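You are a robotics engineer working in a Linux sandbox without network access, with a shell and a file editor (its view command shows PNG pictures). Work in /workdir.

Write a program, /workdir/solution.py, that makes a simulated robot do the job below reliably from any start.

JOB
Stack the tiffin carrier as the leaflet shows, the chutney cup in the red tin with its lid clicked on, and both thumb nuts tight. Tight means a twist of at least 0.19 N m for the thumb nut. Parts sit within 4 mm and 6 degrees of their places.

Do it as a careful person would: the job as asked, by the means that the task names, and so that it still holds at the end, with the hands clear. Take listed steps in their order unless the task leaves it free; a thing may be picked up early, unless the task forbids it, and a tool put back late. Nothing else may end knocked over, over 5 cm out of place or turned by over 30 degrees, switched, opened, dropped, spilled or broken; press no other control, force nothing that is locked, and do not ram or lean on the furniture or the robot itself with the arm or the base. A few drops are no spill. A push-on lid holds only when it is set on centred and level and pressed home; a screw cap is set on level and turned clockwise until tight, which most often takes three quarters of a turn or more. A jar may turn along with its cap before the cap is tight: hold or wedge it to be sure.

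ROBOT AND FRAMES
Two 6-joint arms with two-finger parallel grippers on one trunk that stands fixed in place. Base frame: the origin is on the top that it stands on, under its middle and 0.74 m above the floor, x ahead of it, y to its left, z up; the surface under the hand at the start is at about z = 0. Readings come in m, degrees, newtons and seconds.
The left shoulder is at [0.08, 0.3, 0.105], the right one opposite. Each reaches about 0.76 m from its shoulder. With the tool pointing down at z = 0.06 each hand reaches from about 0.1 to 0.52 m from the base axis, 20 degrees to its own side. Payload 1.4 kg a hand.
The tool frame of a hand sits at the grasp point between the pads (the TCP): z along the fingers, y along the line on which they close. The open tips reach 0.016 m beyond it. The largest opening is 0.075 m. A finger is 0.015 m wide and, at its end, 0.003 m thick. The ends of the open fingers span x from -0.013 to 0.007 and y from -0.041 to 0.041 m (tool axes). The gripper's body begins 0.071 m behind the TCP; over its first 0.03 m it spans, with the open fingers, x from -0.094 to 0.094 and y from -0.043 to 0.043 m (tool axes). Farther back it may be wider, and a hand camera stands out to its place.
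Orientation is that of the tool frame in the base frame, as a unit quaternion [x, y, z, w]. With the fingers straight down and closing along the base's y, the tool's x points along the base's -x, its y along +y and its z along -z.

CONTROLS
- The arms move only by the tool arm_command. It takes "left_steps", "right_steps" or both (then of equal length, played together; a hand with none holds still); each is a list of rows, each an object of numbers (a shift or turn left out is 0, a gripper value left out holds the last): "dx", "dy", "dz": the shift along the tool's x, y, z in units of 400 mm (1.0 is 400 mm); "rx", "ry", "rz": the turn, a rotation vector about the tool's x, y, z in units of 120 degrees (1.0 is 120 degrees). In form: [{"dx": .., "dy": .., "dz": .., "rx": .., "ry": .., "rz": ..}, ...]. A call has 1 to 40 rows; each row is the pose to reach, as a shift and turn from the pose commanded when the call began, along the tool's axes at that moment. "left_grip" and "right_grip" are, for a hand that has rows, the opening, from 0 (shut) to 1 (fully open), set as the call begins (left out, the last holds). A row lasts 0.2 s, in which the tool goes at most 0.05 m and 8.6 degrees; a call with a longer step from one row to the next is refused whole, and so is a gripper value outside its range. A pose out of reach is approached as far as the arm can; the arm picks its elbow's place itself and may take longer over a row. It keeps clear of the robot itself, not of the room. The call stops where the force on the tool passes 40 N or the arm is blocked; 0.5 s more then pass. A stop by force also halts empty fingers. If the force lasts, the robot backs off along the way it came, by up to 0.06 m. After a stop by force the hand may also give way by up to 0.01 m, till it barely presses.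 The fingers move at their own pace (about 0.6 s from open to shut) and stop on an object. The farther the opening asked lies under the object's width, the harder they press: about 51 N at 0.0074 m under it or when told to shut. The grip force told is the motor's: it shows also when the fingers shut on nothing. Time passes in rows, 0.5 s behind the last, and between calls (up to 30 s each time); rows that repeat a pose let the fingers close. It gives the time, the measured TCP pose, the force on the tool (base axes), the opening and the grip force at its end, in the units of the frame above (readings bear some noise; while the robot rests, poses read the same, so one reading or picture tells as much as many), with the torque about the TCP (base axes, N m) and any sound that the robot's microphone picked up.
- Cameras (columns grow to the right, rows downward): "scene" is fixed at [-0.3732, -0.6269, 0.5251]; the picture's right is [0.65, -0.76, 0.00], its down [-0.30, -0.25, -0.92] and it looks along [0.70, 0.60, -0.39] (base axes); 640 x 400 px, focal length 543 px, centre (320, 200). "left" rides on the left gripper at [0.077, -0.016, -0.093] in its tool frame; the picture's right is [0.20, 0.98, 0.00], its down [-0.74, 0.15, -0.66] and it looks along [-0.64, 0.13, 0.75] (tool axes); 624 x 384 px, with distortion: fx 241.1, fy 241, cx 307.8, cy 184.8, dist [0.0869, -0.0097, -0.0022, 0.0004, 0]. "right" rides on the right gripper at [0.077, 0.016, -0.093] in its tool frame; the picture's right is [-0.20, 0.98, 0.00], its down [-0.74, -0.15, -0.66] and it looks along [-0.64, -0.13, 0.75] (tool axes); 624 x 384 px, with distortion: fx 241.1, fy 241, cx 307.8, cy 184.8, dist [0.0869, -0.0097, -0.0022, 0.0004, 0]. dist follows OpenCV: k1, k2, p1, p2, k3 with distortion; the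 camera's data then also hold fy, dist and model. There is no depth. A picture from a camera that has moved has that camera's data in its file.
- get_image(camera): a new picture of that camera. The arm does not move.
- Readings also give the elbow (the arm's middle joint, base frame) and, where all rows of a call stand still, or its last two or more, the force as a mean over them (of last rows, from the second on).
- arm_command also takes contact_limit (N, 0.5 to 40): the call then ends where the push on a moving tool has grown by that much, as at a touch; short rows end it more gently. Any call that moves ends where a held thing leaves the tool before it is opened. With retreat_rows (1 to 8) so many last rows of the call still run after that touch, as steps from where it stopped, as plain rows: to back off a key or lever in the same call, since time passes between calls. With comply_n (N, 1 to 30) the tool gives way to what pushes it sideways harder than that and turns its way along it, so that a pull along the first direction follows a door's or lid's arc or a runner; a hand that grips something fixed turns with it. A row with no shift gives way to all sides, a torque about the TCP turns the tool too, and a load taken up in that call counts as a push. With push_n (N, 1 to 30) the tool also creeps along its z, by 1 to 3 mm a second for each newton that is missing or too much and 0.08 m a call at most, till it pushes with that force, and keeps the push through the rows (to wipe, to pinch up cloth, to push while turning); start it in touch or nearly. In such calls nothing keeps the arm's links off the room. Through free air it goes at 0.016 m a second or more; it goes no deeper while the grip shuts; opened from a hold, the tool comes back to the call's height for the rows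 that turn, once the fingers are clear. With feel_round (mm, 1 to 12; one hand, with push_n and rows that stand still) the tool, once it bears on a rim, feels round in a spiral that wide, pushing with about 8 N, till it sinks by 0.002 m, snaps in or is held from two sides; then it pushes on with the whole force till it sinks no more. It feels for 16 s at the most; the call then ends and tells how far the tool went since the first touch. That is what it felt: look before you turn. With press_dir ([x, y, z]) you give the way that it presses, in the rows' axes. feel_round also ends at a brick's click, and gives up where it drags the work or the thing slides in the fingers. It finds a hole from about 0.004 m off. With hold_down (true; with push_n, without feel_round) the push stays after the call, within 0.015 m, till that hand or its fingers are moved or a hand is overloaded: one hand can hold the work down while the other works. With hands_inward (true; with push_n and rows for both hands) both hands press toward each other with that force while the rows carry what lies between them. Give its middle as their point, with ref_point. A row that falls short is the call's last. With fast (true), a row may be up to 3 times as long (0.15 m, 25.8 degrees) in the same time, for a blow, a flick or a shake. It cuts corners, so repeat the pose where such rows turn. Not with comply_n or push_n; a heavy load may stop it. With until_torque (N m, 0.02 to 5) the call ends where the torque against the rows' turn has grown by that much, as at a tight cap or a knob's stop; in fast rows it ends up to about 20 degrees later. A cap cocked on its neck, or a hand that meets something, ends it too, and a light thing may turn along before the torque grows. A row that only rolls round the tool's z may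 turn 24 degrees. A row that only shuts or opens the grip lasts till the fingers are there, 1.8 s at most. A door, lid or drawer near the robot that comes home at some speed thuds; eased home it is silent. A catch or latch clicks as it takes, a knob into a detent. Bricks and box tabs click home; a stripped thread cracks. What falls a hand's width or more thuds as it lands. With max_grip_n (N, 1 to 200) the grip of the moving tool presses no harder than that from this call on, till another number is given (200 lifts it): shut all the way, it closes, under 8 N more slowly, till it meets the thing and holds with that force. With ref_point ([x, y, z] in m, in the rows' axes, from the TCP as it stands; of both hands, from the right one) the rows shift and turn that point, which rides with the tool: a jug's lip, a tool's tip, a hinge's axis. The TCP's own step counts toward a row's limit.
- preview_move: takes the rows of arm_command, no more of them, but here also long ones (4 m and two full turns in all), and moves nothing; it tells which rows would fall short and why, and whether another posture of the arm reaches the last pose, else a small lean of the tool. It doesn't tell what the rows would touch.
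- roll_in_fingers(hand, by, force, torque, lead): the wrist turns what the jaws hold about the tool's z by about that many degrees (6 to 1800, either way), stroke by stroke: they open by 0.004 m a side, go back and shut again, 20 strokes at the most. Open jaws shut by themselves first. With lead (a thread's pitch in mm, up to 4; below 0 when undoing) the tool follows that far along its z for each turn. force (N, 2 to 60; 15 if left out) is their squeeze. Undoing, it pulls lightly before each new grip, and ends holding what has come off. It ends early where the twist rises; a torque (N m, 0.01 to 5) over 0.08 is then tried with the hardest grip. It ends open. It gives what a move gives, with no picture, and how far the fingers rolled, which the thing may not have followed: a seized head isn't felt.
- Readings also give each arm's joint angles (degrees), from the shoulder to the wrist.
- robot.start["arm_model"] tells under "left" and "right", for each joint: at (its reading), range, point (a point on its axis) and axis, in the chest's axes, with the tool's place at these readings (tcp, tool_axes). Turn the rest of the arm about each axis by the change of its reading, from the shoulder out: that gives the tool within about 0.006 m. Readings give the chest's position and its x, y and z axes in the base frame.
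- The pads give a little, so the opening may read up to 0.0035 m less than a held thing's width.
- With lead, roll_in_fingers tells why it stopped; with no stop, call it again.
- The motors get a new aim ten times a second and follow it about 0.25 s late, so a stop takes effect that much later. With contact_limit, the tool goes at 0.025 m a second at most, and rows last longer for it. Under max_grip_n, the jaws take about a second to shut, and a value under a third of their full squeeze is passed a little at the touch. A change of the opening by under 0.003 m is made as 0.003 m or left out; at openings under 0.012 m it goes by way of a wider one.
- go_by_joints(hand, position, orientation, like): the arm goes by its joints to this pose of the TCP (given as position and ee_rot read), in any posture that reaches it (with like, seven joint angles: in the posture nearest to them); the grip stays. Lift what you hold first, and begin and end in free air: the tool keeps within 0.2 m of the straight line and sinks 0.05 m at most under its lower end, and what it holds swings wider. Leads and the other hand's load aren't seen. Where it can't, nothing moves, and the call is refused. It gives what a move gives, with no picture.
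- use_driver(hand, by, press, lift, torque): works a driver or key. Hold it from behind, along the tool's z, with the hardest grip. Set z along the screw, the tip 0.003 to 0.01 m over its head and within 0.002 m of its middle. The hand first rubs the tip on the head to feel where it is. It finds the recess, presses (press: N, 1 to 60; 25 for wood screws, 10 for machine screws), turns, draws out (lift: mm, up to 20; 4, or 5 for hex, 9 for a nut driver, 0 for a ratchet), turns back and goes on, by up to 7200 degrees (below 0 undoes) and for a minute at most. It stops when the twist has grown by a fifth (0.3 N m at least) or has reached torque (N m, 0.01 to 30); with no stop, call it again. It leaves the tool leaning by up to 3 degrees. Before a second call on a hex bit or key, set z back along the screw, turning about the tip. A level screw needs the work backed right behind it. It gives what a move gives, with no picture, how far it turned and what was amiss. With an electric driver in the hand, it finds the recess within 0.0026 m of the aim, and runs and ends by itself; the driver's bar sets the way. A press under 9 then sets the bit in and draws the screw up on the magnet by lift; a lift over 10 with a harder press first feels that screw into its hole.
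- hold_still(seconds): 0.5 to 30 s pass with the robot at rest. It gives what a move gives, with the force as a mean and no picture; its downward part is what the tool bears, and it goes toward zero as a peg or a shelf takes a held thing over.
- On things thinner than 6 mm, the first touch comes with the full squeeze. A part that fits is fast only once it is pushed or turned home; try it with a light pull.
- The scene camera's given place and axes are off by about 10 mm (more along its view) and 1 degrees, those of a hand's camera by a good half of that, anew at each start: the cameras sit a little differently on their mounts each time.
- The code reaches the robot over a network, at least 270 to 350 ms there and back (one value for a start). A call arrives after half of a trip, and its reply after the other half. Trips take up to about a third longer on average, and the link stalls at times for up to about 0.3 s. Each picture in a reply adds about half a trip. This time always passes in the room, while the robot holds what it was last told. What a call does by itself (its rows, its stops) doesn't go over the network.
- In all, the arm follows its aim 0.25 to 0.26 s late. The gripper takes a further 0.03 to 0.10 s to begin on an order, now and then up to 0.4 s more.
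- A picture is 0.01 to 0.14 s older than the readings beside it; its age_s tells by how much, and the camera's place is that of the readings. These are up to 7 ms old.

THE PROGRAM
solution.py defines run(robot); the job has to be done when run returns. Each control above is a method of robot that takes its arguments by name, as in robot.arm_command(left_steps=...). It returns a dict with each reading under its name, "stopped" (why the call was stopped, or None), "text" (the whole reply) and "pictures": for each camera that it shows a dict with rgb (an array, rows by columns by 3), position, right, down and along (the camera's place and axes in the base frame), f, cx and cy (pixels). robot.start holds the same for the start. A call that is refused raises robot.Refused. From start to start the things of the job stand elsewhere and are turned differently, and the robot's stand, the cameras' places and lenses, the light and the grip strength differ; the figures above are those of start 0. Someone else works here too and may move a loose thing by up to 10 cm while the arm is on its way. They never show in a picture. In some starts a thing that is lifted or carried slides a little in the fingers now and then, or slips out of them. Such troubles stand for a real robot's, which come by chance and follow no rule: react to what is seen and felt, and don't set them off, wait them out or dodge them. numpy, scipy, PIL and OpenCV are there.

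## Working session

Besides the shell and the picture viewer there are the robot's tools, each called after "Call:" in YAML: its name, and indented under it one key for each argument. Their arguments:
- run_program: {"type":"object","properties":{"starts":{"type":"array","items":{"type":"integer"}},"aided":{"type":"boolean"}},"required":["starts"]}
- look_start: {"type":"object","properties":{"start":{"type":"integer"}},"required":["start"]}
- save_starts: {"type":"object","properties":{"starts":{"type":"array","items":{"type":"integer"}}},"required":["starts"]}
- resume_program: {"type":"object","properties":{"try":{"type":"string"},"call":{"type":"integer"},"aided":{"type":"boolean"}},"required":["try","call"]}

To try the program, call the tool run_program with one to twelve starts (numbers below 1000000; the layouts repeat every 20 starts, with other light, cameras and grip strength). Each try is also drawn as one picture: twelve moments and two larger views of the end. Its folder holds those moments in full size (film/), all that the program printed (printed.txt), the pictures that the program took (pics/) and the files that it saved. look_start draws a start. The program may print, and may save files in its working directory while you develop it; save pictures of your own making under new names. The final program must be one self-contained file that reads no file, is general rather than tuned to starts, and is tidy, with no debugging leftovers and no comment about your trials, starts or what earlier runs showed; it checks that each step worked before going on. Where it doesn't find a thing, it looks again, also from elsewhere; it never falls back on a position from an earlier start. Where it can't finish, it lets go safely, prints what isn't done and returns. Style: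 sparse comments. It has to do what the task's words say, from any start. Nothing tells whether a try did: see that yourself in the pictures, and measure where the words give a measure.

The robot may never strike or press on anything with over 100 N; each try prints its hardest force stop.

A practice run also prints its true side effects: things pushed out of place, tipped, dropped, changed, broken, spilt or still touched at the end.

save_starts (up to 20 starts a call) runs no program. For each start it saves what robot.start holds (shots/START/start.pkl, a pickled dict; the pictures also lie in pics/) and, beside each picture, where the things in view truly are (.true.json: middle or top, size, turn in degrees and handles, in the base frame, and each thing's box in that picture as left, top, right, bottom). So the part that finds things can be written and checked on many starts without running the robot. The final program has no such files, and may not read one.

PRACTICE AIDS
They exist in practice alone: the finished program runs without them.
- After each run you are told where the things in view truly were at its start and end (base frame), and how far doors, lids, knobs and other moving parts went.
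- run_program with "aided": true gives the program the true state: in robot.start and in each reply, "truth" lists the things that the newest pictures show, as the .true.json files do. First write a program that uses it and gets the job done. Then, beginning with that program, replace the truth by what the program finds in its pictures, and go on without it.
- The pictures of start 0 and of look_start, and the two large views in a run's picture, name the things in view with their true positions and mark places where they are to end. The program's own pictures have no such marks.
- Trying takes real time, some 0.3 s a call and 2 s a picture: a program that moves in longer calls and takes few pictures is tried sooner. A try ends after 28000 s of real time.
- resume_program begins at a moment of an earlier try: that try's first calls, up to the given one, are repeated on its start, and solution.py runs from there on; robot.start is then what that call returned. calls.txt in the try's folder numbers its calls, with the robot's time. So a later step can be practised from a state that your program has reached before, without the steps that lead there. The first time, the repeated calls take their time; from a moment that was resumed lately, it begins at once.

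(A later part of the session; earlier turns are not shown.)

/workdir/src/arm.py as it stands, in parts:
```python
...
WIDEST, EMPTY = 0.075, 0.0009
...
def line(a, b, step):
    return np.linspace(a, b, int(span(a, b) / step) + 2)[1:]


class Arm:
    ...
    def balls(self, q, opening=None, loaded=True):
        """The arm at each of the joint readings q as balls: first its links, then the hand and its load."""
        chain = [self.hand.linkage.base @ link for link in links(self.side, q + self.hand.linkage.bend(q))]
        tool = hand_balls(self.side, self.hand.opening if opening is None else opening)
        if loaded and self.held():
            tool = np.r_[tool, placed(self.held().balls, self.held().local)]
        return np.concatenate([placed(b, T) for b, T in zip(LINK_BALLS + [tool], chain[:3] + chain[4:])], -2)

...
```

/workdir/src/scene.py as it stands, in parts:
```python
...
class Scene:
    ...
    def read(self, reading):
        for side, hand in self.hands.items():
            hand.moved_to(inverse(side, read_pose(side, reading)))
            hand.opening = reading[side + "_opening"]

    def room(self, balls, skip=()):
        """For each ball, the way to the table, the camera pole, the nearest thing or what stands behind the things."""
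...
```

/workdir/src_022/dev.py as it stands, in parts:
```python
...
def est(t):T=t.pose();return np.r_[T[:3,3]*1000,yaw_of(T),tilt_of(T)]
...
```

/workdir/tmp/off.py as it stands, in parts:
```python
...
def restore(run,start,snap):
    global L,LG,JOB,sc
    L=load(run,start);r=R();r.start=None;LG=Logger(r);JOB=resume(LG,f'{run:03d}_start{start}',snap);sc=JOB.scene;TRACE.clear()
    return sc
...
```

Call:
run_program:
  starts: [49,57,41,44]
  aided: true

```text
start 49: the program ran to its end; ended at 1611 s after 709 calls; force stops 0; side effects: none; picture: runs/023_start49/film.png
truly, at the start (base frame, m): tiffin frame middle [0.288, 0.025, 0.106], turned -5.0 degrees; green tiffin tin middle [0.4, -0.352, 0.028], turned -78.0 degrees; blue tiffin tin middle [0.248, 0.32, 0.028], turned -95.0 degrees; yellow tiffin tin middle [0.233, -0.196, 0.028], turned -85.0 degrees; red tiffin tin middle [0.392, 0.32, 0.028], turned -84.0 degrees; chutney cup middle [0.415, 0.185, 0.016], turned -90.0 degrees; tiffin lid middle [0.376, -0.176, 0.017], turned -86.0 degrees; tiffin handle middle [0.257, -0.372, 0.025], turned -74.0 degrees; chutney cup lid middle [0.332, 0.171, 0.009], turned 127.0 degrees; thumb nut middle [0.27, 0.185, 0.011], turned -90.0 degrees; thumb nut middle [0.223, 0.165, 0.011], turned 121.0 degrees; small tiffin tray middle [0.32, 0.275, 0.006], turned -90.0 degrees; large tiffin tray middle [0.316, -0.273, 0.006], turned -82.0 degrees; tiffin leaflet middle [0.598, 0.361, 0.133], turned -90.0 degrees
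truly, at the end (base frame, m): tiffin frame middle [0.279, 0.013, 0.106], turned -22.0 degrees; green tiffin tin middle [0.278, 0.015, 0.029], turned -22.0 degrees; blue tiffin tin middle [0.277, 0.013, 0.071], turned 158.0 degrees; yellow tiffin tin middle [0.279, 0.014, 0.113], turned 158.0 degrees; red tiffin tin middle [0.279, 0.013, 0.155], turned 158.0 degrees; tiffin lid middle [0.278, 0.013, 0.186], turned -22.0 degrees; tiffin handle middle [0.277, 0.012, 0.218], turned -22.0 degrees; thumb nut middle [0.217, 0.038, 0.209], turned -113.0 degrees; thumb nut middle [0.34, -0.012, 0.209], turned 169.0 degrees; large tiffin tray middle [0.316, -0.273, 0.006], turned -82.0 degrees; small tiffin tray middle [0.32, 0.275, 0.006], turned -90.0 degrees; roti cloth middle [0.156, 0.731, 0.013], its own corners [[0.08, 0.736, 0.001], [0.156, 0.778, 0.001], [0.282, 0.782, 0.001], [0.169, 0.68, 0.001]], 30% lying open; tiffin leaflet middle [0.598, 0.361, 0.133], turned -90.0 degrees
The carrier is stacked and both nuts are tight.

start 57: the program ran to its end; ended at 1801 s after 749 calls; force stops 0; side effects: none; picture: runs/023_start57/film.png
truly, at the start (base frame, m): tiffin frame middle [0.244, -0.191, 0.106], turned 176.0 degrees; green tiffin tin middle [0.392, -0.57, 0.028], turned -86.0 degrees; blue tiffin tin middle [0.248, 0.12, 0.028], turned -95.0 degrees; yellow tiffin tin middle [0.248, -0.392, 0.028], turned -93.0 degrees; red tiffin tin middle [0.392, 0.12, 0.028], turned -84.0 degrees; chutney cup middle [0.415, -0.015, 0.016], turned -90.0 degrees; tiffin lid middle [0.392, -0.392, 0.017], turned -94.0 degrees; chutney cup lid middle [0.335, -0.015, 0.009], turned -90.0 degrees; thumb nut middle [0.262, 0.002, 0.011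], turned 30.0 degrees; thumb nut middle [0.211, -0.048, 0.011], turned 42.0 degrees; large tiffin tray middle [0.32, -0.48, 0.006], turned -90.0 degrees; small tiffin tray middle [0.32, 0.075, 0.006], turned -90.0 degrees; tiffin leaflet middle [0.589, 0.05, 0.133], turned -91.0 degrees
truly, at the end (base frame, m): tiffin frame middle [0.229, -0.196, 0.106], turned 171.0 degrees; green tiffin tin middle [0.23, -0.197, 0.029], turned -10.0 degrees; blue tiffin tin middle [0.23, -0.195, 0.071], turned 171.0 degrees; yellow tiffin tin middle [0.23, -0.197, 0.113], turned -9.0 degrees; red tiffin tin middle [0.23, -0.195, 0.155], turned 171.0 degrees; tiffin lid middle [0.23, -0.195, 0.186], turned -9.0 degrees; tiffin handle middle [0.228, -0.197, 0.218], turned -10.0 degrees; thumb nut middle [0.164, -0.185, 0.209], turned -108.0 degrees; thumb nut middle [0.294, -0.207, 0.209], turned 1.0 degrees; large tiffin tray middle [0.32, -0.48, 0.006], turned -90.0 degrees
The carrier is stacked and both nuts are tight.

start 41: the program ran to its end; ended at 1891 s after 881 calls; force stops 0; side effects: none; picture: runs/023_start41/film.png
truly, at the start (base frame, m): tiffin frame middle [0.428, -0.07, 0.106], turned 178.0 degrees; green tiffin tin middle [0.433, -0.465, 0.028], turned -89.0 degrees; blue tiffin tin middle [0.298, 0.22, 0.028], turned -95.0 degrees; yellow tiffin tin middle [0.298, -0.28, 0.028], turned -96.0 degrees; red tiffin tin middle [0.442, 0.22, 0.028], turned -84.0 degrees; chutney cup middle [0.465, 0.085, 0.016], turned -90.0 degrees; tiffin lid middle [0.442, -0.287, 0.017], turned -97.0 degrees; tiffin handle middle [0.29, -0.458, 0.025], turned -85.0 degrees; chutney cup lid middle [0.385, 0.085, 0.009], turned -90.0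 degrees; thumb nut middle [0.32, 0.085, 0.011], turned -90.0 degrees; thumb nut middle [0.277, 0.073, 0.011], turned -172.0 degrees; large tiffin tray middle [0.366, -0.371, 0.006], turned -93.0 degrees; small tiffin tray middle [0.37, 0.175, 0.006], turned -90.0 degrees; tiffin leaflet middle [0.638, 0.248, 0.133], turned -91.0 degrees; roti cloth middle [0.206, 0.631, 0.013], its own corners [[0.13, 0.636, 0.001], [0.206, 0.678, 0.001], [0.332, 0.682, 0.001], [0.219, 0.58, 0.001]], 30% lying open
truly, at the end (base frame, m): tiffin frame middle [0.418, -0.073, 0.106], turned 170.0 degrees; green tiffin tin middle [0.419, -0.072, 0.029], turned -10.0 degrees; blue tiffin tin middle [0.42, -0.073, 0.071], turned 169.0 degrees; yellow tiffin tin middle [0.419, -0.072, 0.113], turned -11.0 degrees; red tiffin tin middle [0.419, -0.072, 0.155], turned 170.0 degrees; tiffin lid middle [0.419, -0.072, 0.186], turned -10.0 degrees; tiffin handle middle [0.417, -0.074, 0.218], turned -10.0 degrees; thumb nut middle [0.353, -0.062, 0.209], turned -78.0 degrees; thumb nut middle [0.483, -0.084, 0.209], turned -123.0 degrees; large tiffin tray middle [0.366, -0.371, 0.006], turned -93.0 degrees; roti cloth middle [0.206, 0.631, 0.013], its own corners [[0.13, 0.636, 0.001], [0.206, 0.678, 0.001], [0.332, 0.682, 0.001], [0.219, 0.58, 0.001]], 30% lying open; small tiffin tray middle [0.37, 0.175, 0.006], turned -90.0 degrees
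The carrier is stacked and both nuts are tight.

start 44: the program ran to its end; ended at 200 s after 54 calls; force stops 0; side effects: none; picture: runs/023_start44/film.png
truly, at the start (base frame, m): tiffin frame middle [0.266, -0.07, 0.106], turned 79.0 degrees; green tiffin tin middle [0.342, -0.47, 0.028], turned -86.0 degrees; blue tiffin tin middle [0.198, 0.22, 0.028], turned -95.0 degrees; yellow tiffin tin middle [0.198, -0.292, 0.028], turned -93.0 degrees; red tiffin tin middle [0.342, 0.22, 0.028], turned -84.0 degrees; chutney cup middle [0.365, 0.085, 0.016], turned -90.0 degrees; tiffin lid middle [0.342, -0.292, 0.017], turned -94.0 degrees; tiffin handle middle [0.198, -0.47, 0.025], turned -82.0 degrees; chutney cup lid middle [0.294, 0.076, 0.009], turned 77.0 degrees; thumb nut middle [0.217, 0.113, 0.011], turned 170.0 degrees; thumb nut middle [0.142, 0.064, 0.011], turned -123.0 degrees; tiffin leaflet middle [0.54, 0.238, 0.133], turned -92.0 degrees; large tiffin tray middle [0.27, -0.38, 0.006], turned -90.0 degrees; small tiffin tray middle [0.27, 0.175, 0.006], turned -90.0 degrees
truly, at the end (base frame, m): tiffin frame middle [0.266, -0.07, 0.106], turned 79.0 degrees; green tiffin tin middle [0.342, -0.47, 0.028], turned -86.0 degrees; blue tiffin tin middle [0.198, 0.22, 0.028], turned -95.0 degrees; yellow tiffin tin middle [0.198, -0.292, 0.028], turned -93.0 degrees; red tiffin tin middle [0.342, 0.22, 0.028], turned -84.0 degrees; chutney cup middle [0.365, 0.085, 0.016], turned -90.0 degrees; tiffin lid middle [0.342, -0.292, 0.017], turned -94.0 degrees; tiffin handle middle [0.198, -0.47, 0.025], turned -82.0 degrees; chutney cup lid middle [0.294, 0.076, 0.009], turned 77.0 degrees; thumb nut middle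 [0.217, 0.113, 0.011], turned 170.0 degrees; thumb nut middle [0.142, 0.064, 0.011], turned -123.0 degrees; large tiffin tray middle [0.27, -0.38, 0.006], turned -90.0 degrees; roti cloth middle [0.106, 0.631, 0.013], its own corners [[0.03, 0.636, 0.001], [0.106, 0.678, 0.001], [0.232, 0.682, 0.001], [0.119, 0.58, 0.001]], 30% lying open; small tiffin tray middle [0.27, 0.175, 0.006], turned -90.0 degrees; tiffin leaflet middle [0.54, 0.238, 0.133], turned -92.0 degrees
Stopped, since no free way for the right arm. Not done: setting the green tin in place, setting the blue tin in place, setting the yellow tin in place, setting the red tin in place, setting the chutney cup in place, setting the cup lid in place, setting the tiffin lid in place, setting the handle in place, setting the first thumb nut in place, setting the second thumb nut in place, tightening the nuts.
The hands aren't back at rest, since no free way for the right arm.
```

```bash
cd /workdir; cut -c1-210 runs/023_start44/trace.txt | grep -v "miss" | tail -60
```

```text
  12   35.9   play l [  30.  -20.   87.   82.   30. -100.] err [-0.53 -0.4   0.58  0.17 -0.38 -0.43] s [0 0 0 0 0 0] mm [-1.6 -2.5 -2.5] bias [0. 0. 0. 0. 0. 0.]
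  15   46.8   play r [-30. -20.  87.  82. -30. 100.] err [ 0.42 -0.24  0.28  0.92  0.26  0.24] s [0 0 0 0 0 0] mm [-3.   3.1 -2.7] bias [0. 0. 0. 0. 0. 0.]
  17   51.8   play l [   0.  -15.   85.   82.   35. -100.] err [ 0.22  0.18  0.46  0.11 -0.09  0.37] s [0 0 0 0 0 0] mm [ 0.6  1.1 -3.6] bias [0. 0. 0. 0. 0. 0.]
  19   56.3   play r [ -0. -15.  85.  82. -35. 100.] err [-0.47 -0.09  0.54 -0.7  -0.06  0.1 ] s [0 0 0 0 0 0] mm [ 2.5 -2.  -1.2] bias [0. 0. 0. 0. 0. 0.]
  22   69.0   play l [-15. -10.  85.  82. -35. 100.] err [ 0.05  0.28 -0.08 -0.27  0.21 -0.45] s [0 0 0 0 0 0] mm [ 1.6 -0.6 -1. ] bias [0. 0. 0. 0. 0. 0.]
  25   81.7   play r [  15.  -10.   85.   82.   35. -100.] err [-0.1   0.05  0.05  0.63 -0.03  0.55] s [0 0 0 0 0 0] mm [-2.1 -1.  -1.5] bias [0. 0. 0. 0. 0. 0.]
  28   91.2   play r [-40. -25.  85.  82.  -0.  -0.] err [-0.29 -0.05  0.26 -0.25 -0.29 -0.75] s [0 0 0 0 0 0] mm [-0.  -1.  -0.7] bias [0. 0. 0. 0. 0. 0.]
  29   94.4   play l [-42.  -5.  85.  80. -35. 100.] err [-0.05  0.25 -0.18  0.7   0.21 -0.12] s [0 0 0 0 0 0] mm [-1.1  0.1 -1.6] bias [0. 0. 0. 0. 0. 0.]
  32  105.5   play r [  42.   -5.   85.   80.   35. -100.] err [-0.2   0.08 -0.55 -0.22 -0.09  0.29] s [0 0 0 0 0 0] mm [1.3 0.  2.5] bias [0. 0. 0. 0. 0. 0.]
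  33  105.5 SNAP green tin 33
  33  105.5 choose green tin [np.float64(inf), np.float64(1.11)]
  35  130.5   play l [ 40. -25.  85.  82.   0.   0.] err [-0.23  0.32 -0.55  0.07 -0.5  -0.03] s [0 0 0 0 0 0] mm [0.6 1.3 1.7] bias [0. 0. 0. 0. 0. 0.]
  35  130.5 setback no free way for the right arm
  35  130.5 choose green tin [np.float64(inf), np.float64(1.11)]
  36  134.4   play l [ 40. -25.  85.  82.   0.   0.] err [-0.06 -0.03  0.01 -0.18 -0.16  0.02] s [0 0 0 0 0 0] mm [0.3 0.6 0.4] bias [0. 0. 0. 0. 0. 0.]
  36  134.4 setback no free way for the right arm
  36  134.4 choose green tin [np.float64(inf), np.float64(2.11)]
  37  138.4   play l [ 40. -25.  85.  82.   0.   0.] err [ 0.08  0.    0.05 -0.06 -0.11 -0.2 ] s [0 0 0 0 0 0] mm [-0.1  0.5 -0.1] bias [0. 0. 0. 0. 0. 0.]
  37  138.4 setback no free way for the right arm
  37  138.4 choose green tin [np.float64(inf), np.float64(3.39)]
  38  142.8   play l [ 40. -25.  85.  82.   0.   0.] err [-0.32  0.05 -0.08  0.04 -0.1  -0.1 ] s [0 0 0 0 0 0] mm [ 0.7 -0.6  0.2] bias [0. 0. 0. 0. 0. 0.]
  38  142.8 setback no free way for the right arm
  38  142.8 choose green tin [np.float64(inf), np.float64(4.4)]
  39  148.4   play l [ 40. -25.  85.  82.   0.   0.] err [-0.07 -0.23  0.47 -0.27 -0.13 -0.11] s [0 0 0 0 0 0] mm [-0.1 -0.  -1.1] bias [0. 0. 0. 0. 0. 0.]
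  39  148.4 setback no free way for the right arm
  39  148.4 choose green tin [np.float64(inf), np.float64(5.24)]
  40  153.8   play l [ 40. -25.  85.  82.   0.   0.] err [-0.13  0.03  0.37 -0.2  -0.23 -0.1 ] s [0 0 0 0 0 0] mm [ 0.4  0.5 -1.6] bias [0. 0. 0. 0. 0. 0.]
  40  153.8 setback no free way for the right arm
  40  153.8 choose green tin [np.float64(inf), np.float64(6.64)]
  41  157.9   play l [ 40. -25.  85.  82.   0.   0.] err [-0.13 -0.05  0.31 -0.16 -0.19 -0.11] s [0 0 0 0 0 0] mm [ 0.2  0.2 -1.1] bias [0. 0. 0. 0. 0. 0.]
  41  157.9 setback no free way for the right arm
  41  157.9 choose green tin [np.float64(inf), np.float64(7.4)]
  42  161.6   play l [ 40. -25.  85.  82.   0.   0.] err [-0.12 -0.07  0.41 -0.24 -0.19 -0.11] s [0 0 0 0 0 0] mm [ 0.3  0.3 -1.4] bias [0. 0. 0. 0. 0. 0.]
  42  161.6 setback no free way for the right arm
  42  161.6 choose green tin [np.float64(inf), np.float64(8.49)]
  43  166.1   play l [ 40. -25.  85.  82.   0.   0.] err [-0.   -0.01  0.26 -0.16 -0.12 -0.01] s [0 0 0 0 0 0] mm [ 0.1  0.5 -1. ] bias [0. 0. 0. 0. 0. 0.]
  43  166.1 setback no free way for the right arm
  43  166.1 choose green tin [np.float64(inf), np.float64(9.24)]
  44  170.9   play l [ 40. -25.  85.  82.   0.   0.] err [-0.05  0.02  0.14 -0.04 -0.01  0.02] s [0 0 0 0 0 0] mm [ 0.2 -0.  -0.7] bias [0. 0. 0. 0. 0. 0.]
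  44  170.9 setback no free way for the right arm
  45  174.1   play l [ 40. -25.  85.  82.   0.   0.] err [ 0.14 -0.08  0.18 -0.12 -0.04 -0.05] s [0 0 0 0 0 0] mm [-0.3  0.5 -0.4] bias [0. 0. 0. 0. 0. 0.]
  45  174.1 setback no free way for the right arm
  46  177.4   play l [ 40. -25.  85.  82.   0.   0.] err [-0.16 -0.05  0.15 -0.11  0.03  0.13] s [0 0 0 0 0 0] mm [ 0.5 -0.3 -0.4] bias [0. 0. 0. 0. 0. 0.]
  46  177.4 setback no free way for the right arm
  47  180.4   play l [ 40. -25.  85.  82.   0.   0.] err [ 0.03  0.06  0.11 -0.12 -0.28 -0.19] s [0 0 0 0 0 0] mm [-0.   1.  -0.5] bias [0. 0. 0. 0. 0. 0.]
  47  180.4 setback no free way for the right arm
  48  183.5   play l [ 40. -25.  85.  82.   0.   0.] err [-0.19  0.06 -0.05  0.   -0.03 -0.  ] s [0 0 0 0 0 0] mm [ 0.6 -0.3  0.1] bias [0. 0. 0. 0. 0. 0.]
  48  183.5 setback no free way for the right arm
  49  186.3   play l [ 40. -25.  85.  82.   0.   0.] err [ 0.13 -0.27  0.54 -0.1   0.17  0.02] s [0 0 0 0 0 0] mm [-0.7 -0.6 -1.7] bias [0. 0. 0. 0. 0. 0.]
  49  186.3 setback no free way for the right arm
  50  189.1   play l [ 40. -25.  85.  82.   0.   0.] err [-0.22  0.23  0.07  0.02 -0.36 -0.26] s [0 0 0 0 0 0] mm [ 0.5  0.5 -1.1] bias [0. 0. 0. 0. 0. 0.]
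  50  189.1 setback no free way for the right arm
  51  191.5   play l [ 40. -25.  85.  82.   0.   0.] err [ 0.03  0.16  0.05 -0.07  0.   -0.02] s [0 0 0 0 0 0] mm [ 0.6  0.6 -0.6] bias [0. 0. 0. 0. 0. 0.]
  51  191.5 setback no free way for the right arm
  52  194.3   play l [ 40. -25.  85.  82.   0.   0.] err [-0.17  0.14 -0.1   0.09 -0.    0.16] s [0 0 0 0 0 0] mm [ 0.5 -0.2 -0.1] bias [0. 0. 0. 0. 0. 0.]
  52  194.3 setback no free way for the right arm
  53  196.9   play l [ 40. -25.  85.  82.   0.   0.] err [ 0.04 -0.08  0.09 -0.13 -0.06 -0.14] s [0 0 0 0 0 0] mm [-0.   0.3  0.1] bias [0. 0. 0. 0. 0. 0.]
  53  196.9 setback no free way for the right arm
  54  199.6   play l [ 40. -25.  85.  82.   0.   0.] err [-0.37 -0.05  0.15 -0.11 -0.1  -0.04] s [0 0 0 0 0 0] mm [ 0.8 -0.7 -0.4] bias [0. 0. 0. 0. 0. 0.]
  54  199.6 setback no free way for the right arm
```

View /workdir/runs/023_start44/film.png

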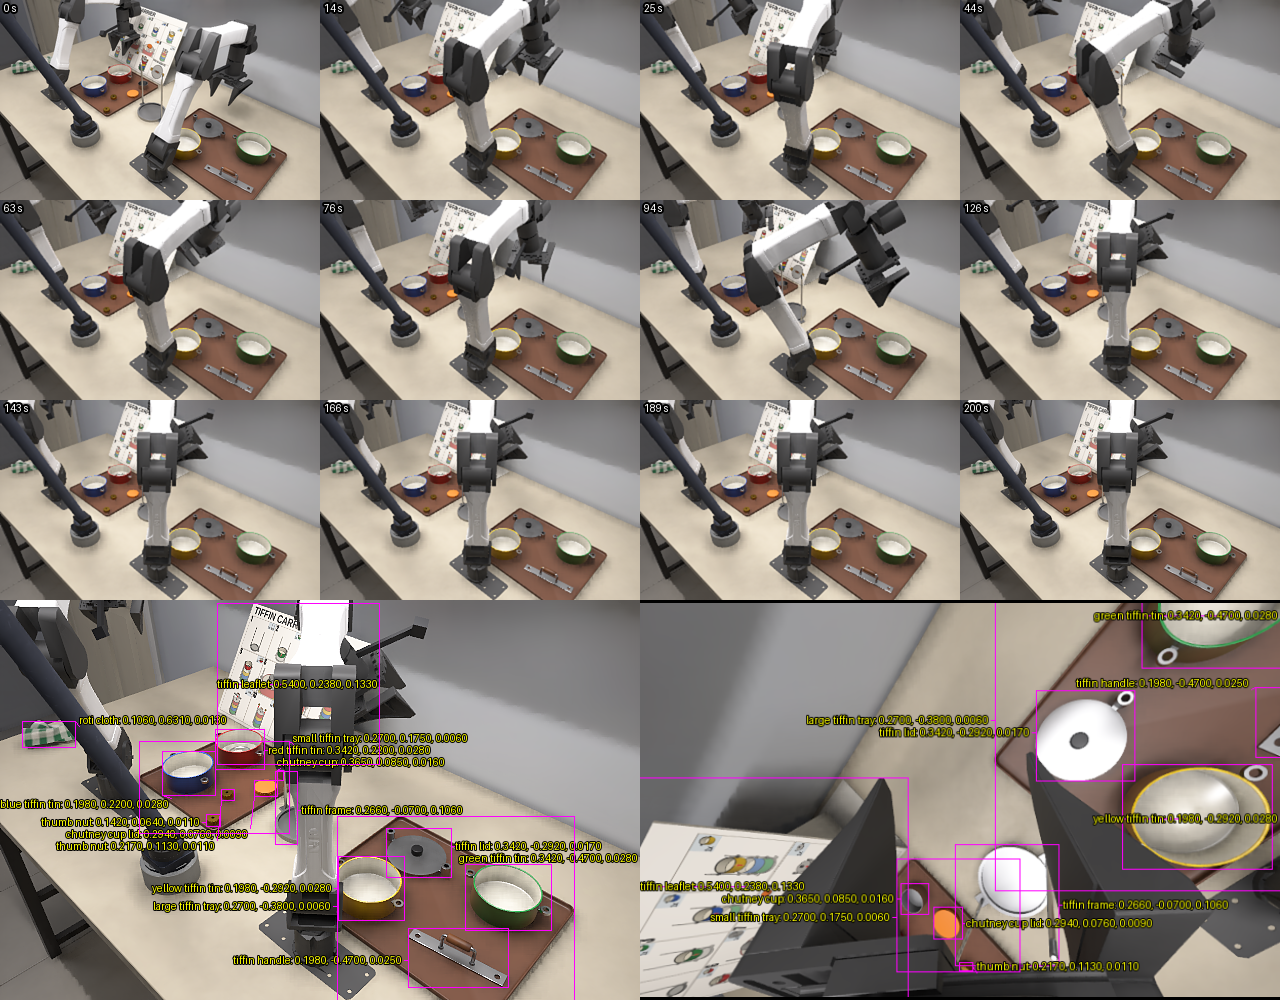

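```bash
cd /workdir; export OMP_NUM_THREADS=1; cat > tmp/t44.py <<'EOF'
exec(open('tmp/off.py').read())
sc=restore(23,44,33);sc.read(L[36][2]);l,r=JOB.arms
print(r.q,l.q,sc.limits,est(sc.frame))
B=r.balls(r.q[None],WIDEST);room=r.room(B)[0];k=np.argsort(room)[:6];print(k,room[k]*1000,B[0,k]*1000,sep='\n')
print('scene only',sc.room(B)[0,k]*1000)
q=line(r.q,r.rest,.008);print(r.room(r.balls(q,WIDEST)).min(1)*1000)
np.set_printoptions(precision=1)
for j in range(6):
    for s in(-1,1):
        d=np.zeros(6);d[j]=s;q=r.q+np.outer(np.arange(0,16,2),d);print(j,s,r.room(r.balls(q,WIDEST)).min(1)*1000)
EOF
python tmp/t44.py
```

```text
[  42.1   -5.    84.8   79.4   35.1 -100. ] [ 39.9 -25.   85.   81.8  -0.2   0. ] (np.float64(0.41390000000000005), np.float64(0.45530000000000004)) [265.8 -70.9   0.2  79.5   0. ]
[ 0  1 22 23 25 24]
[ 23.  103.6 111.7 114.8 116.  117.9]
[[  93.8 -288.2  103.1   48. ]
 [  89.7 -291.9  155.6   48. ]
 [ 390.4 -170.   309.     4.5]
 [ 385.7 -164.5  303.7    4.5]
 [ 388.6 -168.7  323.9    6.5]
 [ 381.  -158.9  298.4    4.5]]
scene only [ 23.  103.6 111.7 114.8 116.  117.9]
[22.8 22.7 22.5 22.4 22.3 22.2 22.  21.9 21.8 21.7 21.6 21.5 21.3 21.2 21.1 21.  20.9 20.9 20.8 20.7 20.6 20.5 20.4 20.4 20.3 20.2 20.2 20.1 20.  20.  19.9 19.9 19.8 19.8 19.7 19.7 19.7 19.6 19.6 19.6 19.6 19.5 19.5
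 19.5 19.5 19.5 19.5 19.5 19.5 19.5 19.5 19.5 19.6 19.6 19.6 19.6 19.6 19.7 19.7 19.8 19.8 19.8 19.9 19.9 20.  20.1 20.1 20.2 20.2 20.3 20.4 20.5 20.5 20.6 20.7 20.8 20.9 21.  21.1 21.2 21.3 21.4 21.5 21.6 21.7 21.8
 21.9 22.1 22.2 22.3 22.4 22.6 22.7 22.8 23.  23.1 23.3 23.4 23.6 23.7 23.9 24. ]
0 -1 [23.  22.6 22.3 22.  21.7 21.4 21.2 20.9]
0 1 [23.  23.3 23.7 24.1 24.5 24.9 25.3 25.7]
1 -1 [23. 23. 23. 23. 23. 23. 23. 23.]
1 1 [23. 23. 23. 23. 23. 23. 23. 23.]
2 -1 [23. 23. 23. 23. 23. 23. 23. 23.]
2 1 [23.  23.  23.  23.  23.  23.  23.  20.7]
3 -1 [23. 23. 23. 23. 23. 23. 23. 23.]
3 1 [23. 23. 23. 23. 23. 23. 23. 23.]
4 -1 [23. 23. 23. 23. 23. 23. 23. 23.]
4 1 [23. 23. 23. 23. 23. 23. 23. 23.]
5 -1 [23. 23. 23. 23. 23. 23. 23. 23.]
5 1 [23. 23. 23. 23. 23. 23. 23. 23.]
```

```bash
cd /workdir; for s in 49 57 41; do echo == $s; grep -E "setback|refound|SNAP|relay|note sweeps|short|TEXT|note friction|pressed" runs/023_start$s/trace.txt | cut -c1-170; grep -A1 -B1 "put back" runs/023_start$s/trace.txt | sed -E 's/F\[[^]]*\] Tz [-0-9.]+ o [0-9.]+ g [0-9]+//g' | cut -c1-230; done
```

```text
== 49
  39  143.7 refound second thumb nut [222.9 165.1   5.8  -0.    0. ] [223, 165, 4, 19, 121, 0]
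  39  143.7 SNAP green tin 39
  42  154.9 refound green tin [ 354.  -316.     4.   -77.5    0. ] [353, -317, 4, 52, -78, 0]
  42  154.9 setback the green tin has been moved
  94  275.3 SNAP blue tin 94
 140  374.2 SNAP yellow tin 140
 187  483.5 SNAP red tin 187
 228  571.6 SNAP chutney cup 228
 269  646.8 SNAP cup lid 269
 316  754.4 TEXT heard: snap
 317  754.4 pressed 30 snap
 321  759.1 SNAP tiffin lid 321
 365  851.5 SNAP handle 365
 406  934.3 SNAP first thumb nut 406
 450 1030.7 SNAP second thumb nut 450
 480 1091.3 SNAP tightening the nuts 480
 484 1102.6 note sweeps [(-0.066, 0, -70, 50), (0.066, -255, -325, 45)]
 654 1507.5 note friction [[0.03, 0.06, 0.09], [0.11, 0.08, 0.09]]
 509 1178.5 wound l h 207.3 [215, 32, 207, 221, -94, 0]  r h 206.7 [344, 2, 207, 221, 145, 0]  | frame [280.1  15.7   1.1 -12.7   0.9] [279, 17, 0, 213, -13, 0]
 509 1178.5 note put back [[7.0, 2.0, 0.0], [9.0, 13.0, 0.0]]
 516 1189.7 wound l h 207.2 [218, 26, 207, 221, -93, 0]  r h 206.7 [349, 6, 207, 221, 144, 0]  | frame [281.4  15.5   1.2  -8.7   0.9] [284, 16, 0, 213, -9, 0]
--
 525 1215.4 wound l h 206.6 [213, 28, 207, 221, 53, 0]  r h 206.0 [343, 2, 206, 221, -71, 0]  | frame [279.   13.7   1.3 -11.1   0.9] [278, 15, 0, 213, -11, 0]
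 525 1215.4 note put back [[9.0, 6.0, 0.0], [10.0, 13.0, 0.0]]
 532 1226.3 wound l h 206.6 [217, 22, 206, 221, 54, 0]  r h 206.0 [348, 6, 206, 221, -73, 0]  | frame [280.8  14.5   1.3  -6.9   0.9] [283, 14, 0, 213, -7, 0]
--
 541 1252.2 wound l h 206.0 [212, 27, 206, 221, -143, 0]  r h 205.4 [342, 3, 206, 220, 73, 0]  | frame [277.2  13.7   1.5 -10.7   0.9] [277, 15, 0, 213, -10, 0]
 541 1252.2 note put back [[11.0, 6.0, 0.0], [12.0, 13.0, 0.0]]
 548 1263.3 wound l h 206.0 [216, 22, 206, 220, -143, 0]  r h 205.3 [347, 6, 206, 220, 70, 0]  | frame [279.3  14.6   1.5  -6.9   0.9] [281, 14, 0, 213, -7, 0]
--
 557 1289.1 wound l h 205.3 [212, 26, 206, 221, 2, 0]  r h 204.7 [342, 4, 205, 220, -143, 1]  | frame [277.4  12.7   1.6  -8.7   0.9] [276, 14, 0, 214, -10, 0]
 557 1289.1 note put back [[11.0, 9.0, 0.0], [11.0, 12.0, 0.0]]
 564 1300.6   miss right tiffin lid n=62 q=0.43 s=4
--
 573 1326.3 wound l h 204.8 [210, 29, 205, 220, 146, 0]  r h 204.1 [340, 5, 204, 219, 2, 0]  | frame [275.3  13.8   1.7  -9.    0.9] [274, 17, 0, 214, -11, 0]
 573 1326.3 note put back [[13.0, 8.0, 0.0], [13.0, 11.0, 0.0]]
 580 1337.5   miss right tiffin lid n=62 q=0.41 s=2
--
 589 1363.2 wound l h 204.2 [210, 27, 204, 219, -70, 0]  r h 203.6 [341, 6, 204, 218, 145, 0]  | frame [276.5  14.8   1.8  -8.9   0.9] [275, 16, 0, 213, -9, 0]
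 589 1363.2 note put back [[12.0, 7.0, 0.0], [12.0, 10.0, 0.0]]
 596 1374.3   miss right tiffin lid n=66 q=0.43 s=3
--
 605 1400.1 wound l h 203.6 [212, 26, 204, 218, 74, 0]  r h 203.0 [343, 7, 203, 218, -71, 0]  | frame [278.1  14.6   1.8  -7.3   0.9] [277, 16, 0, 213, -8, 0]
 605 1400.1 note put back [[10.0, 9.0, 0.0], [10.0, 8.0, 0.0]]
 612 1411.3 wound l h 203.5 [215, 20, 203, 218, 72, 0]  r h 203.0 [347, 10, 203, 218, -73, 0]  | frame [281.4  13.4   1.8  -3.5   0.9] [281, 15, 0, 213, -4, 0]
--
 621 1437.1 wound l h 203.0 [211, 25, 203, 218, -143, 0]  r h 202.4 [342, 8, 203, 217, 74, 0]  | frame [277.9  14.3   1.9  -6.4   0.9] [276, 16, 0, 214, -7, 0]
 621 1437.1 note put back [[11.0, 11.0, 0.0], [10.0, 7.0, 0.0]]
 628 1448.0 wound l h 203.0 [213, 23, 203, 217, -144, 0]  r h 202.3 [344, 10, 203, 217, 72, 0]  | frame [279.1  15.5   1.9  -5.8   0.9] [279, 17, 0, 213, -6, 0]
--
 637 1473.7 wound l h 202.5 [212, 29, 202, 217, 2, 0]  r h 202.2 [343, 9, 202, 217, 0, 0]  | frame [277.9  17.1   1.9  -8.1   0.9] [278, 19, 0, 213, -9, 0]
 637 1473.7 note put back [[10.0, 6.0, 0.0], [11.0, 7.0, 0.0]]
 644 1485.0 wound l h 202.5 [215, 23, 202, 217, 2, 0]  r h 202.1 [347, 12, 202, 217, 0, 0]  | frame [281.5  16.3   1.9  -4.5   0.9] [281, 18, 0, 213, -5, 0]
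== 57
  33  105.2 SNAP green tin 33
  43  143.4 setback the green tin can't be set in place as it is held
  44  145.7 setback the green tin can't be set in place as it is held
  99  268.0 SNAP blue tin 99
 149  383.9 SNAP yellow tin 149
 157  403.6 setback the yellow tin can't be set in place as it is held
 157  403.6 setback the yellow tin can't be set in place as it is held
 213  554.5 SNAP red tin 213
 264  661.0 SNAP chutney cup 264
 309  757.0 SNAP cup lid 309
 358  873.4 TEXT heard: snap
 359  873.4 pressed 30 snap
 363  878.5 SNAP tiffin lid 363
 401  964.5 SNAP handle 401
 443 1045.8 SNAP first thumb nut 443
 484 1135.2 SNAP second thumb nut 484
 493 1167.0 setback the hand can't get to the second thumb nut
 522 1236.1 SNAP tightening the nuts 522
 528 1249.2 note sweeps [(0.066, -55, -105, 55), (-0.066, -290, -340, 45)]
 686 1678.6 note friction [[0.1, 0.1, 0.1], [0.06, 0.06, 0.07]]
== 41
  33  100.1 SNAP green tin 33
  74  206.4 SNAP blue tin 74
 131  336.6 SNAP yellow tin 131
 174  436.3 SNAP red tin 174
 222  534.7 SNAP chutney cup 222
 269  632.1 SNAP cup lid 269
 319  748.3 TEXT heard: snap
 320  748.3 pressed 30 snap
 324  753.1 SNAP tiffin lid 324
 360  825.1 SNAP handle 360
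 413  932.3 SNAP first thumb nut 413
 452 1021.7 SNAP second thumb nut 452
 505 1136.7 SNAP tightening the nuts 505
 509 1143.7 note sweeps [(-0.066, -15, -60, 50), (0.066, -275, -320, 50)]
 787 1722.5 note friction [[0.07, 0.08, 0.11], [0.1, 0.12, 0.06]]
 543 1227.3 wound l h 207.4 [356, -80, 207, 222, 12, 0]  r h 206.9 [488, -78, 207, 222, -67, 0]  | frame [422.1 -79.7   0.1   0.4   1.1] [422, -79, 0, 213, -179, 0]
 543 1227.3 note put back [[4.0, 12.0, 0.0], [3.0, 5.0, 0.0]]
 550 1238.1 wound l h 207.4 [356, -78, 207, 222, 11, 0]  r h 206.9 [488, -78, 207, 222, -68, 0]  | frame [419.3 -78.    0.1  -0.1   1.1] [422, -78, 0, 213, -180, 0]
--
 559 1260.5 wound l h 207.1 [354, -82, 207, 221, -97, 0]  r h 206.5 [485, -80, 207, 221, -178, 0]  | frame [418.1 -81.7   0.1   2.1   1.1] [419, -81, 0, 213, -179, 0]
 559 1260.5 note put back [[8.0, 16.0, 0.0], [7.0, 4.0, 0.0]]
 566 1271.3 wound l h 207.1 [354, -82, 207, 221, -99, 0]  r h 206.4 [486, -78, 207, 221, -179, 0]  | frame [417.7 -80.4   0.1   1.4   1.1] [420, -80, 0, 213, -178, 0]
--
 575 1293.2 wound l h 206.8 [354, -86, 206, 221, 123, 0]  r h 206.0 [485, -77, 206, 221, 42, 0]  | frame [419.4 -83.9   0.1   3.2   1.1] [419, -82, 0, 213, -176, 0]
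 575 1293.2 note put back [[6.0, 20.0, 0.0], [6.0, 6.0, 0.0]]
 577 1295.6   miss left second thumb nut n=8 q=0.30 s=1
--
 591 1325.8 wound l h 206.4 [352, -76, 206, 221, 11, 0]  r h 205.7 [484, -76, 206, 221, -67, 0]  | frame [417.2 -76.9   0.1   0.6   1.1] [418, -77, 0, 213, -180, 0]
 591 1325.8 note put back [[9.0, 10.0, 0.0], [8.0, 1.0, 0.0]]
 598 1336.8 wound l h 206.5 [352, -76, 206, 221, 9, 0]  r h 205.7 [484, -76, 206, 221, -68, 0]  | frame [416.4 -77.9   0.1  -1.    1.1] [418, -76, 0, 213, 180, 0]
--
 607 1358.4 wound l h 206.1 [350, -80, 206, 220, -131, 0]  r h 205.4 [482, -77, 206, 220, -175, 0]  | frame [416.2 -79.7   0.1   0.6   1.1] [416, -79, 0, 213, -179, 0]
 607 1358.4 note put back [[10.0, 13.0, 0.0], [9.0, 4.0, 0.0]]
 614 1369.2 wound l h 206.1 [352, -77, 206, 220, -133, 0]  r h 205.4 [484, -77, 206, 220, -176, 0]  | frame [415.8 -76.5   0.1  -0.4   1.1] [418, -77, 0, 213, -180, 0]
--
 623 1390.9 wound l h 205.8 [351, -81, 205, 220, 119, 0]  r h 205.0 [483, -77, 206, 220, 77, 0]  | frame [416.  -78.5   0.1   1.5   1.1] [417, -79, 0, 213, -178, 0]
 623 1390.9 note put back [[10.0, 12.0, 0.0], [10.0, 2.0, 0.0]]
 630 1401.8 wound l h 205.8 [352, -78, 205, 220, 116, 0]  r h 205.0 [484, -77, 206, 220, 75, 0]  | frame [416.3 -78.9   0.1  -0.1   1. ] [418, -77, 0, 213, -179, 0]
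--
 639 1423.8 wound l h 205.4 [351, -81, 205, 219, -23, 0]  r h 204.7 [483, -77, 205, 220, -31, 0]  | frame [416.6 -81.    0.1   1.7   1.1] [417, -79, 0, 213, -178, 0]
 639 1423.8 note put back [[9.0, 15.0, 0.0], [9.0, 4.0, 0.0]]
 641 1426.2   miss left second thumb nut n=8 q=0.13 s=0
--
 655 1456.4 wound l h 205.1 [352, -77, 205, 219, -163, 0]  r h 204.3 [484, -77, 205, 219, -139, 0]  | frame [416.  -77.5   0.1   0.7   1.1] [418, -77, 0, 213, -180, 0]
 655 1456.4 note put back [[10.0, 11.0, 0.0], [10.0, 2.0, 0.0]]
 662 1467.2 wound l h 205.1 [352, -76, 205, 219, -165, 0]  r h 204.4 [484, -77, 205, 219, -138, 0]  | frame [417.5 -77.8   0.1  -0.8   1.1] [418, -76, 0, 213, 179, 0]
--
 671 1488.9 wound l h 204.7 [350, -79, 204, 219, 83, 0]  r h 204.0 [482, -78, 205, 219, 113, 0]  | frame [416.4 -79.4   0.1   0.2   1.1] [416, -79, 0, 213, -179, 0]
 671 1488.9 note put back [[9.0, 12.0, 0.0], [9.0, 4.0, 0.0]]
 678 1499.6 wound l h 204.7 [350, -75, 204, 219, 81, 0]  r h 204.0 [482, -78, 205, 219, 110, 0]  | frame [414.4 -76.    0.2  -1.5   1.1] [416, -77, 0, 213, 179, 0]
--
 687 1521.2 wound l h 204.3 [351, -85, 204, 218, -60, 0]  r h 203.7 [483, -80, 204, 219, -22, 0]  | frame [414.1 -80.1   0.1   1.5   1.1] [417, -83, 0, 213, -178, 0]
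 687 1521.2 note put back [[12.0, 14.0, 0.0], [12.0, 4.0, 0.0]]
 694 1532.0 wound l h 204.3 [352, -80, 204, 218, -61, 0]  r h 203.7 [484, -79, 204, 219, -20, 0]  | frame [416.4 -78.8   0.1  -0.    1.1] [418, -79, 0, 213, -180, 0]
--
 703 1553.9 wound l h 203.9 [351, -85, 204, 218, -169, 0]  r h 203.4 [483, -80, 204, 218, -139, 0]  | frame [416.5 -81.9   0.1   0.5   1.1] [417, -82, 0, 213, -178, 0]
 703 1553.9 note put back [[9.0, 15.0, 0.0], [9.0, 7.0, 0.0]]
 710 1564.8 wound l h 203.9 [353, -81, 204, 218, -172, 0]  r h 203.4 [485, -78, 204, 218, -142, 0]  | frame [417.  -78.4   0.1   0.8   1.1] [419, -80, 0, 213, -179, 0]
--
 719 1586.4 wound l h 203.6 [353, -84, 203, 218, 50, 0]  r h 203.1 [485, -79, 204, 218, 97, 0]  | frame [416.9 -80.5   0.1   2.3   1.1] [419, -82, 0, 213, -178, 0]
 719 1586.4 note put back [[9.0, 16.0, 0.0], [9.0, 3.0, 0.0]]
 726 1597.2 wound l h 203.5 [353, -78, 203, 218, 48, 0]  r h 203.1 [485, -77, 204, 218, 98, 0]  | frame [417.1 -76.8   0.1   0.3   1.1] [419, -78, 0, 213, -180, 0]
--
 735 1618.9 wound l h 203.1 [350, -79, 203, 217, -61, 0]  r h 202.7 [482, -79, 203, 218, -31, 0]  | frame [416.6 -78.7   0.1  -0.5   1.1] [416, -79, 0, 213, -180, 0]
 735 1618.9 note put back [[9.0, 10.0, 0.0], [9.0, 4.0, 0.0]]
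 742 1629.7 wound l h 203.1 [353, -78, 203, 217, -62, 0]  r h 202.7 [485, -78, 203, 218, -31, 0]  | frame [416.9 -76.6   0.1   0.    1.1] [419, -78, 0, 213, -180, 0]
--
 751 1651.6 wound l h 202.8 [351, -76, 202, 217, 165, 0]  r h 202.4 [483, -78, 203, 217, -148, 0]  | frame [415.4 -76.9   0.2  -0.3   1.1] [417, -77, 0, 213, 179, 0]
 751 1651.6 note put back [[10.0, 9.0, 0.0], [10.0, 3.0, 0.0]]
 758 1662.3 wound l h 202.8 [352, -76, 202, 217, 164, 0]  r h 202.4 [484, -78, 203, 217, -152, 0]  | frame [417.6 -76.9   0.2  -1.4   1.1] [418, -77, 0, 213, 179, 0]
--
 767 1684.1 wound l h 202.4 [352, -75, 202, 217, 47, 0]  r h 202.3 [484, -78, 203, 217, 162, 0]  | frame [415.2 -76.6   0.2  -0.9   1.1] [418, -77, 0, 213, 179, 0]
 767 1684.1 note put back [[11.0, 8.0, 0.0], [11.0, 3.0, 0.0]]
 774 1694.9 wound l h 202.4 [354, -78, 202, 217, 47, 0]  r h 202.3 [486, -77, 203, 217, 165, 0]  | frame [418.6 -77.9   0.2   0.2   1.1] [420, -77, 0, 213, -179, 0]
```

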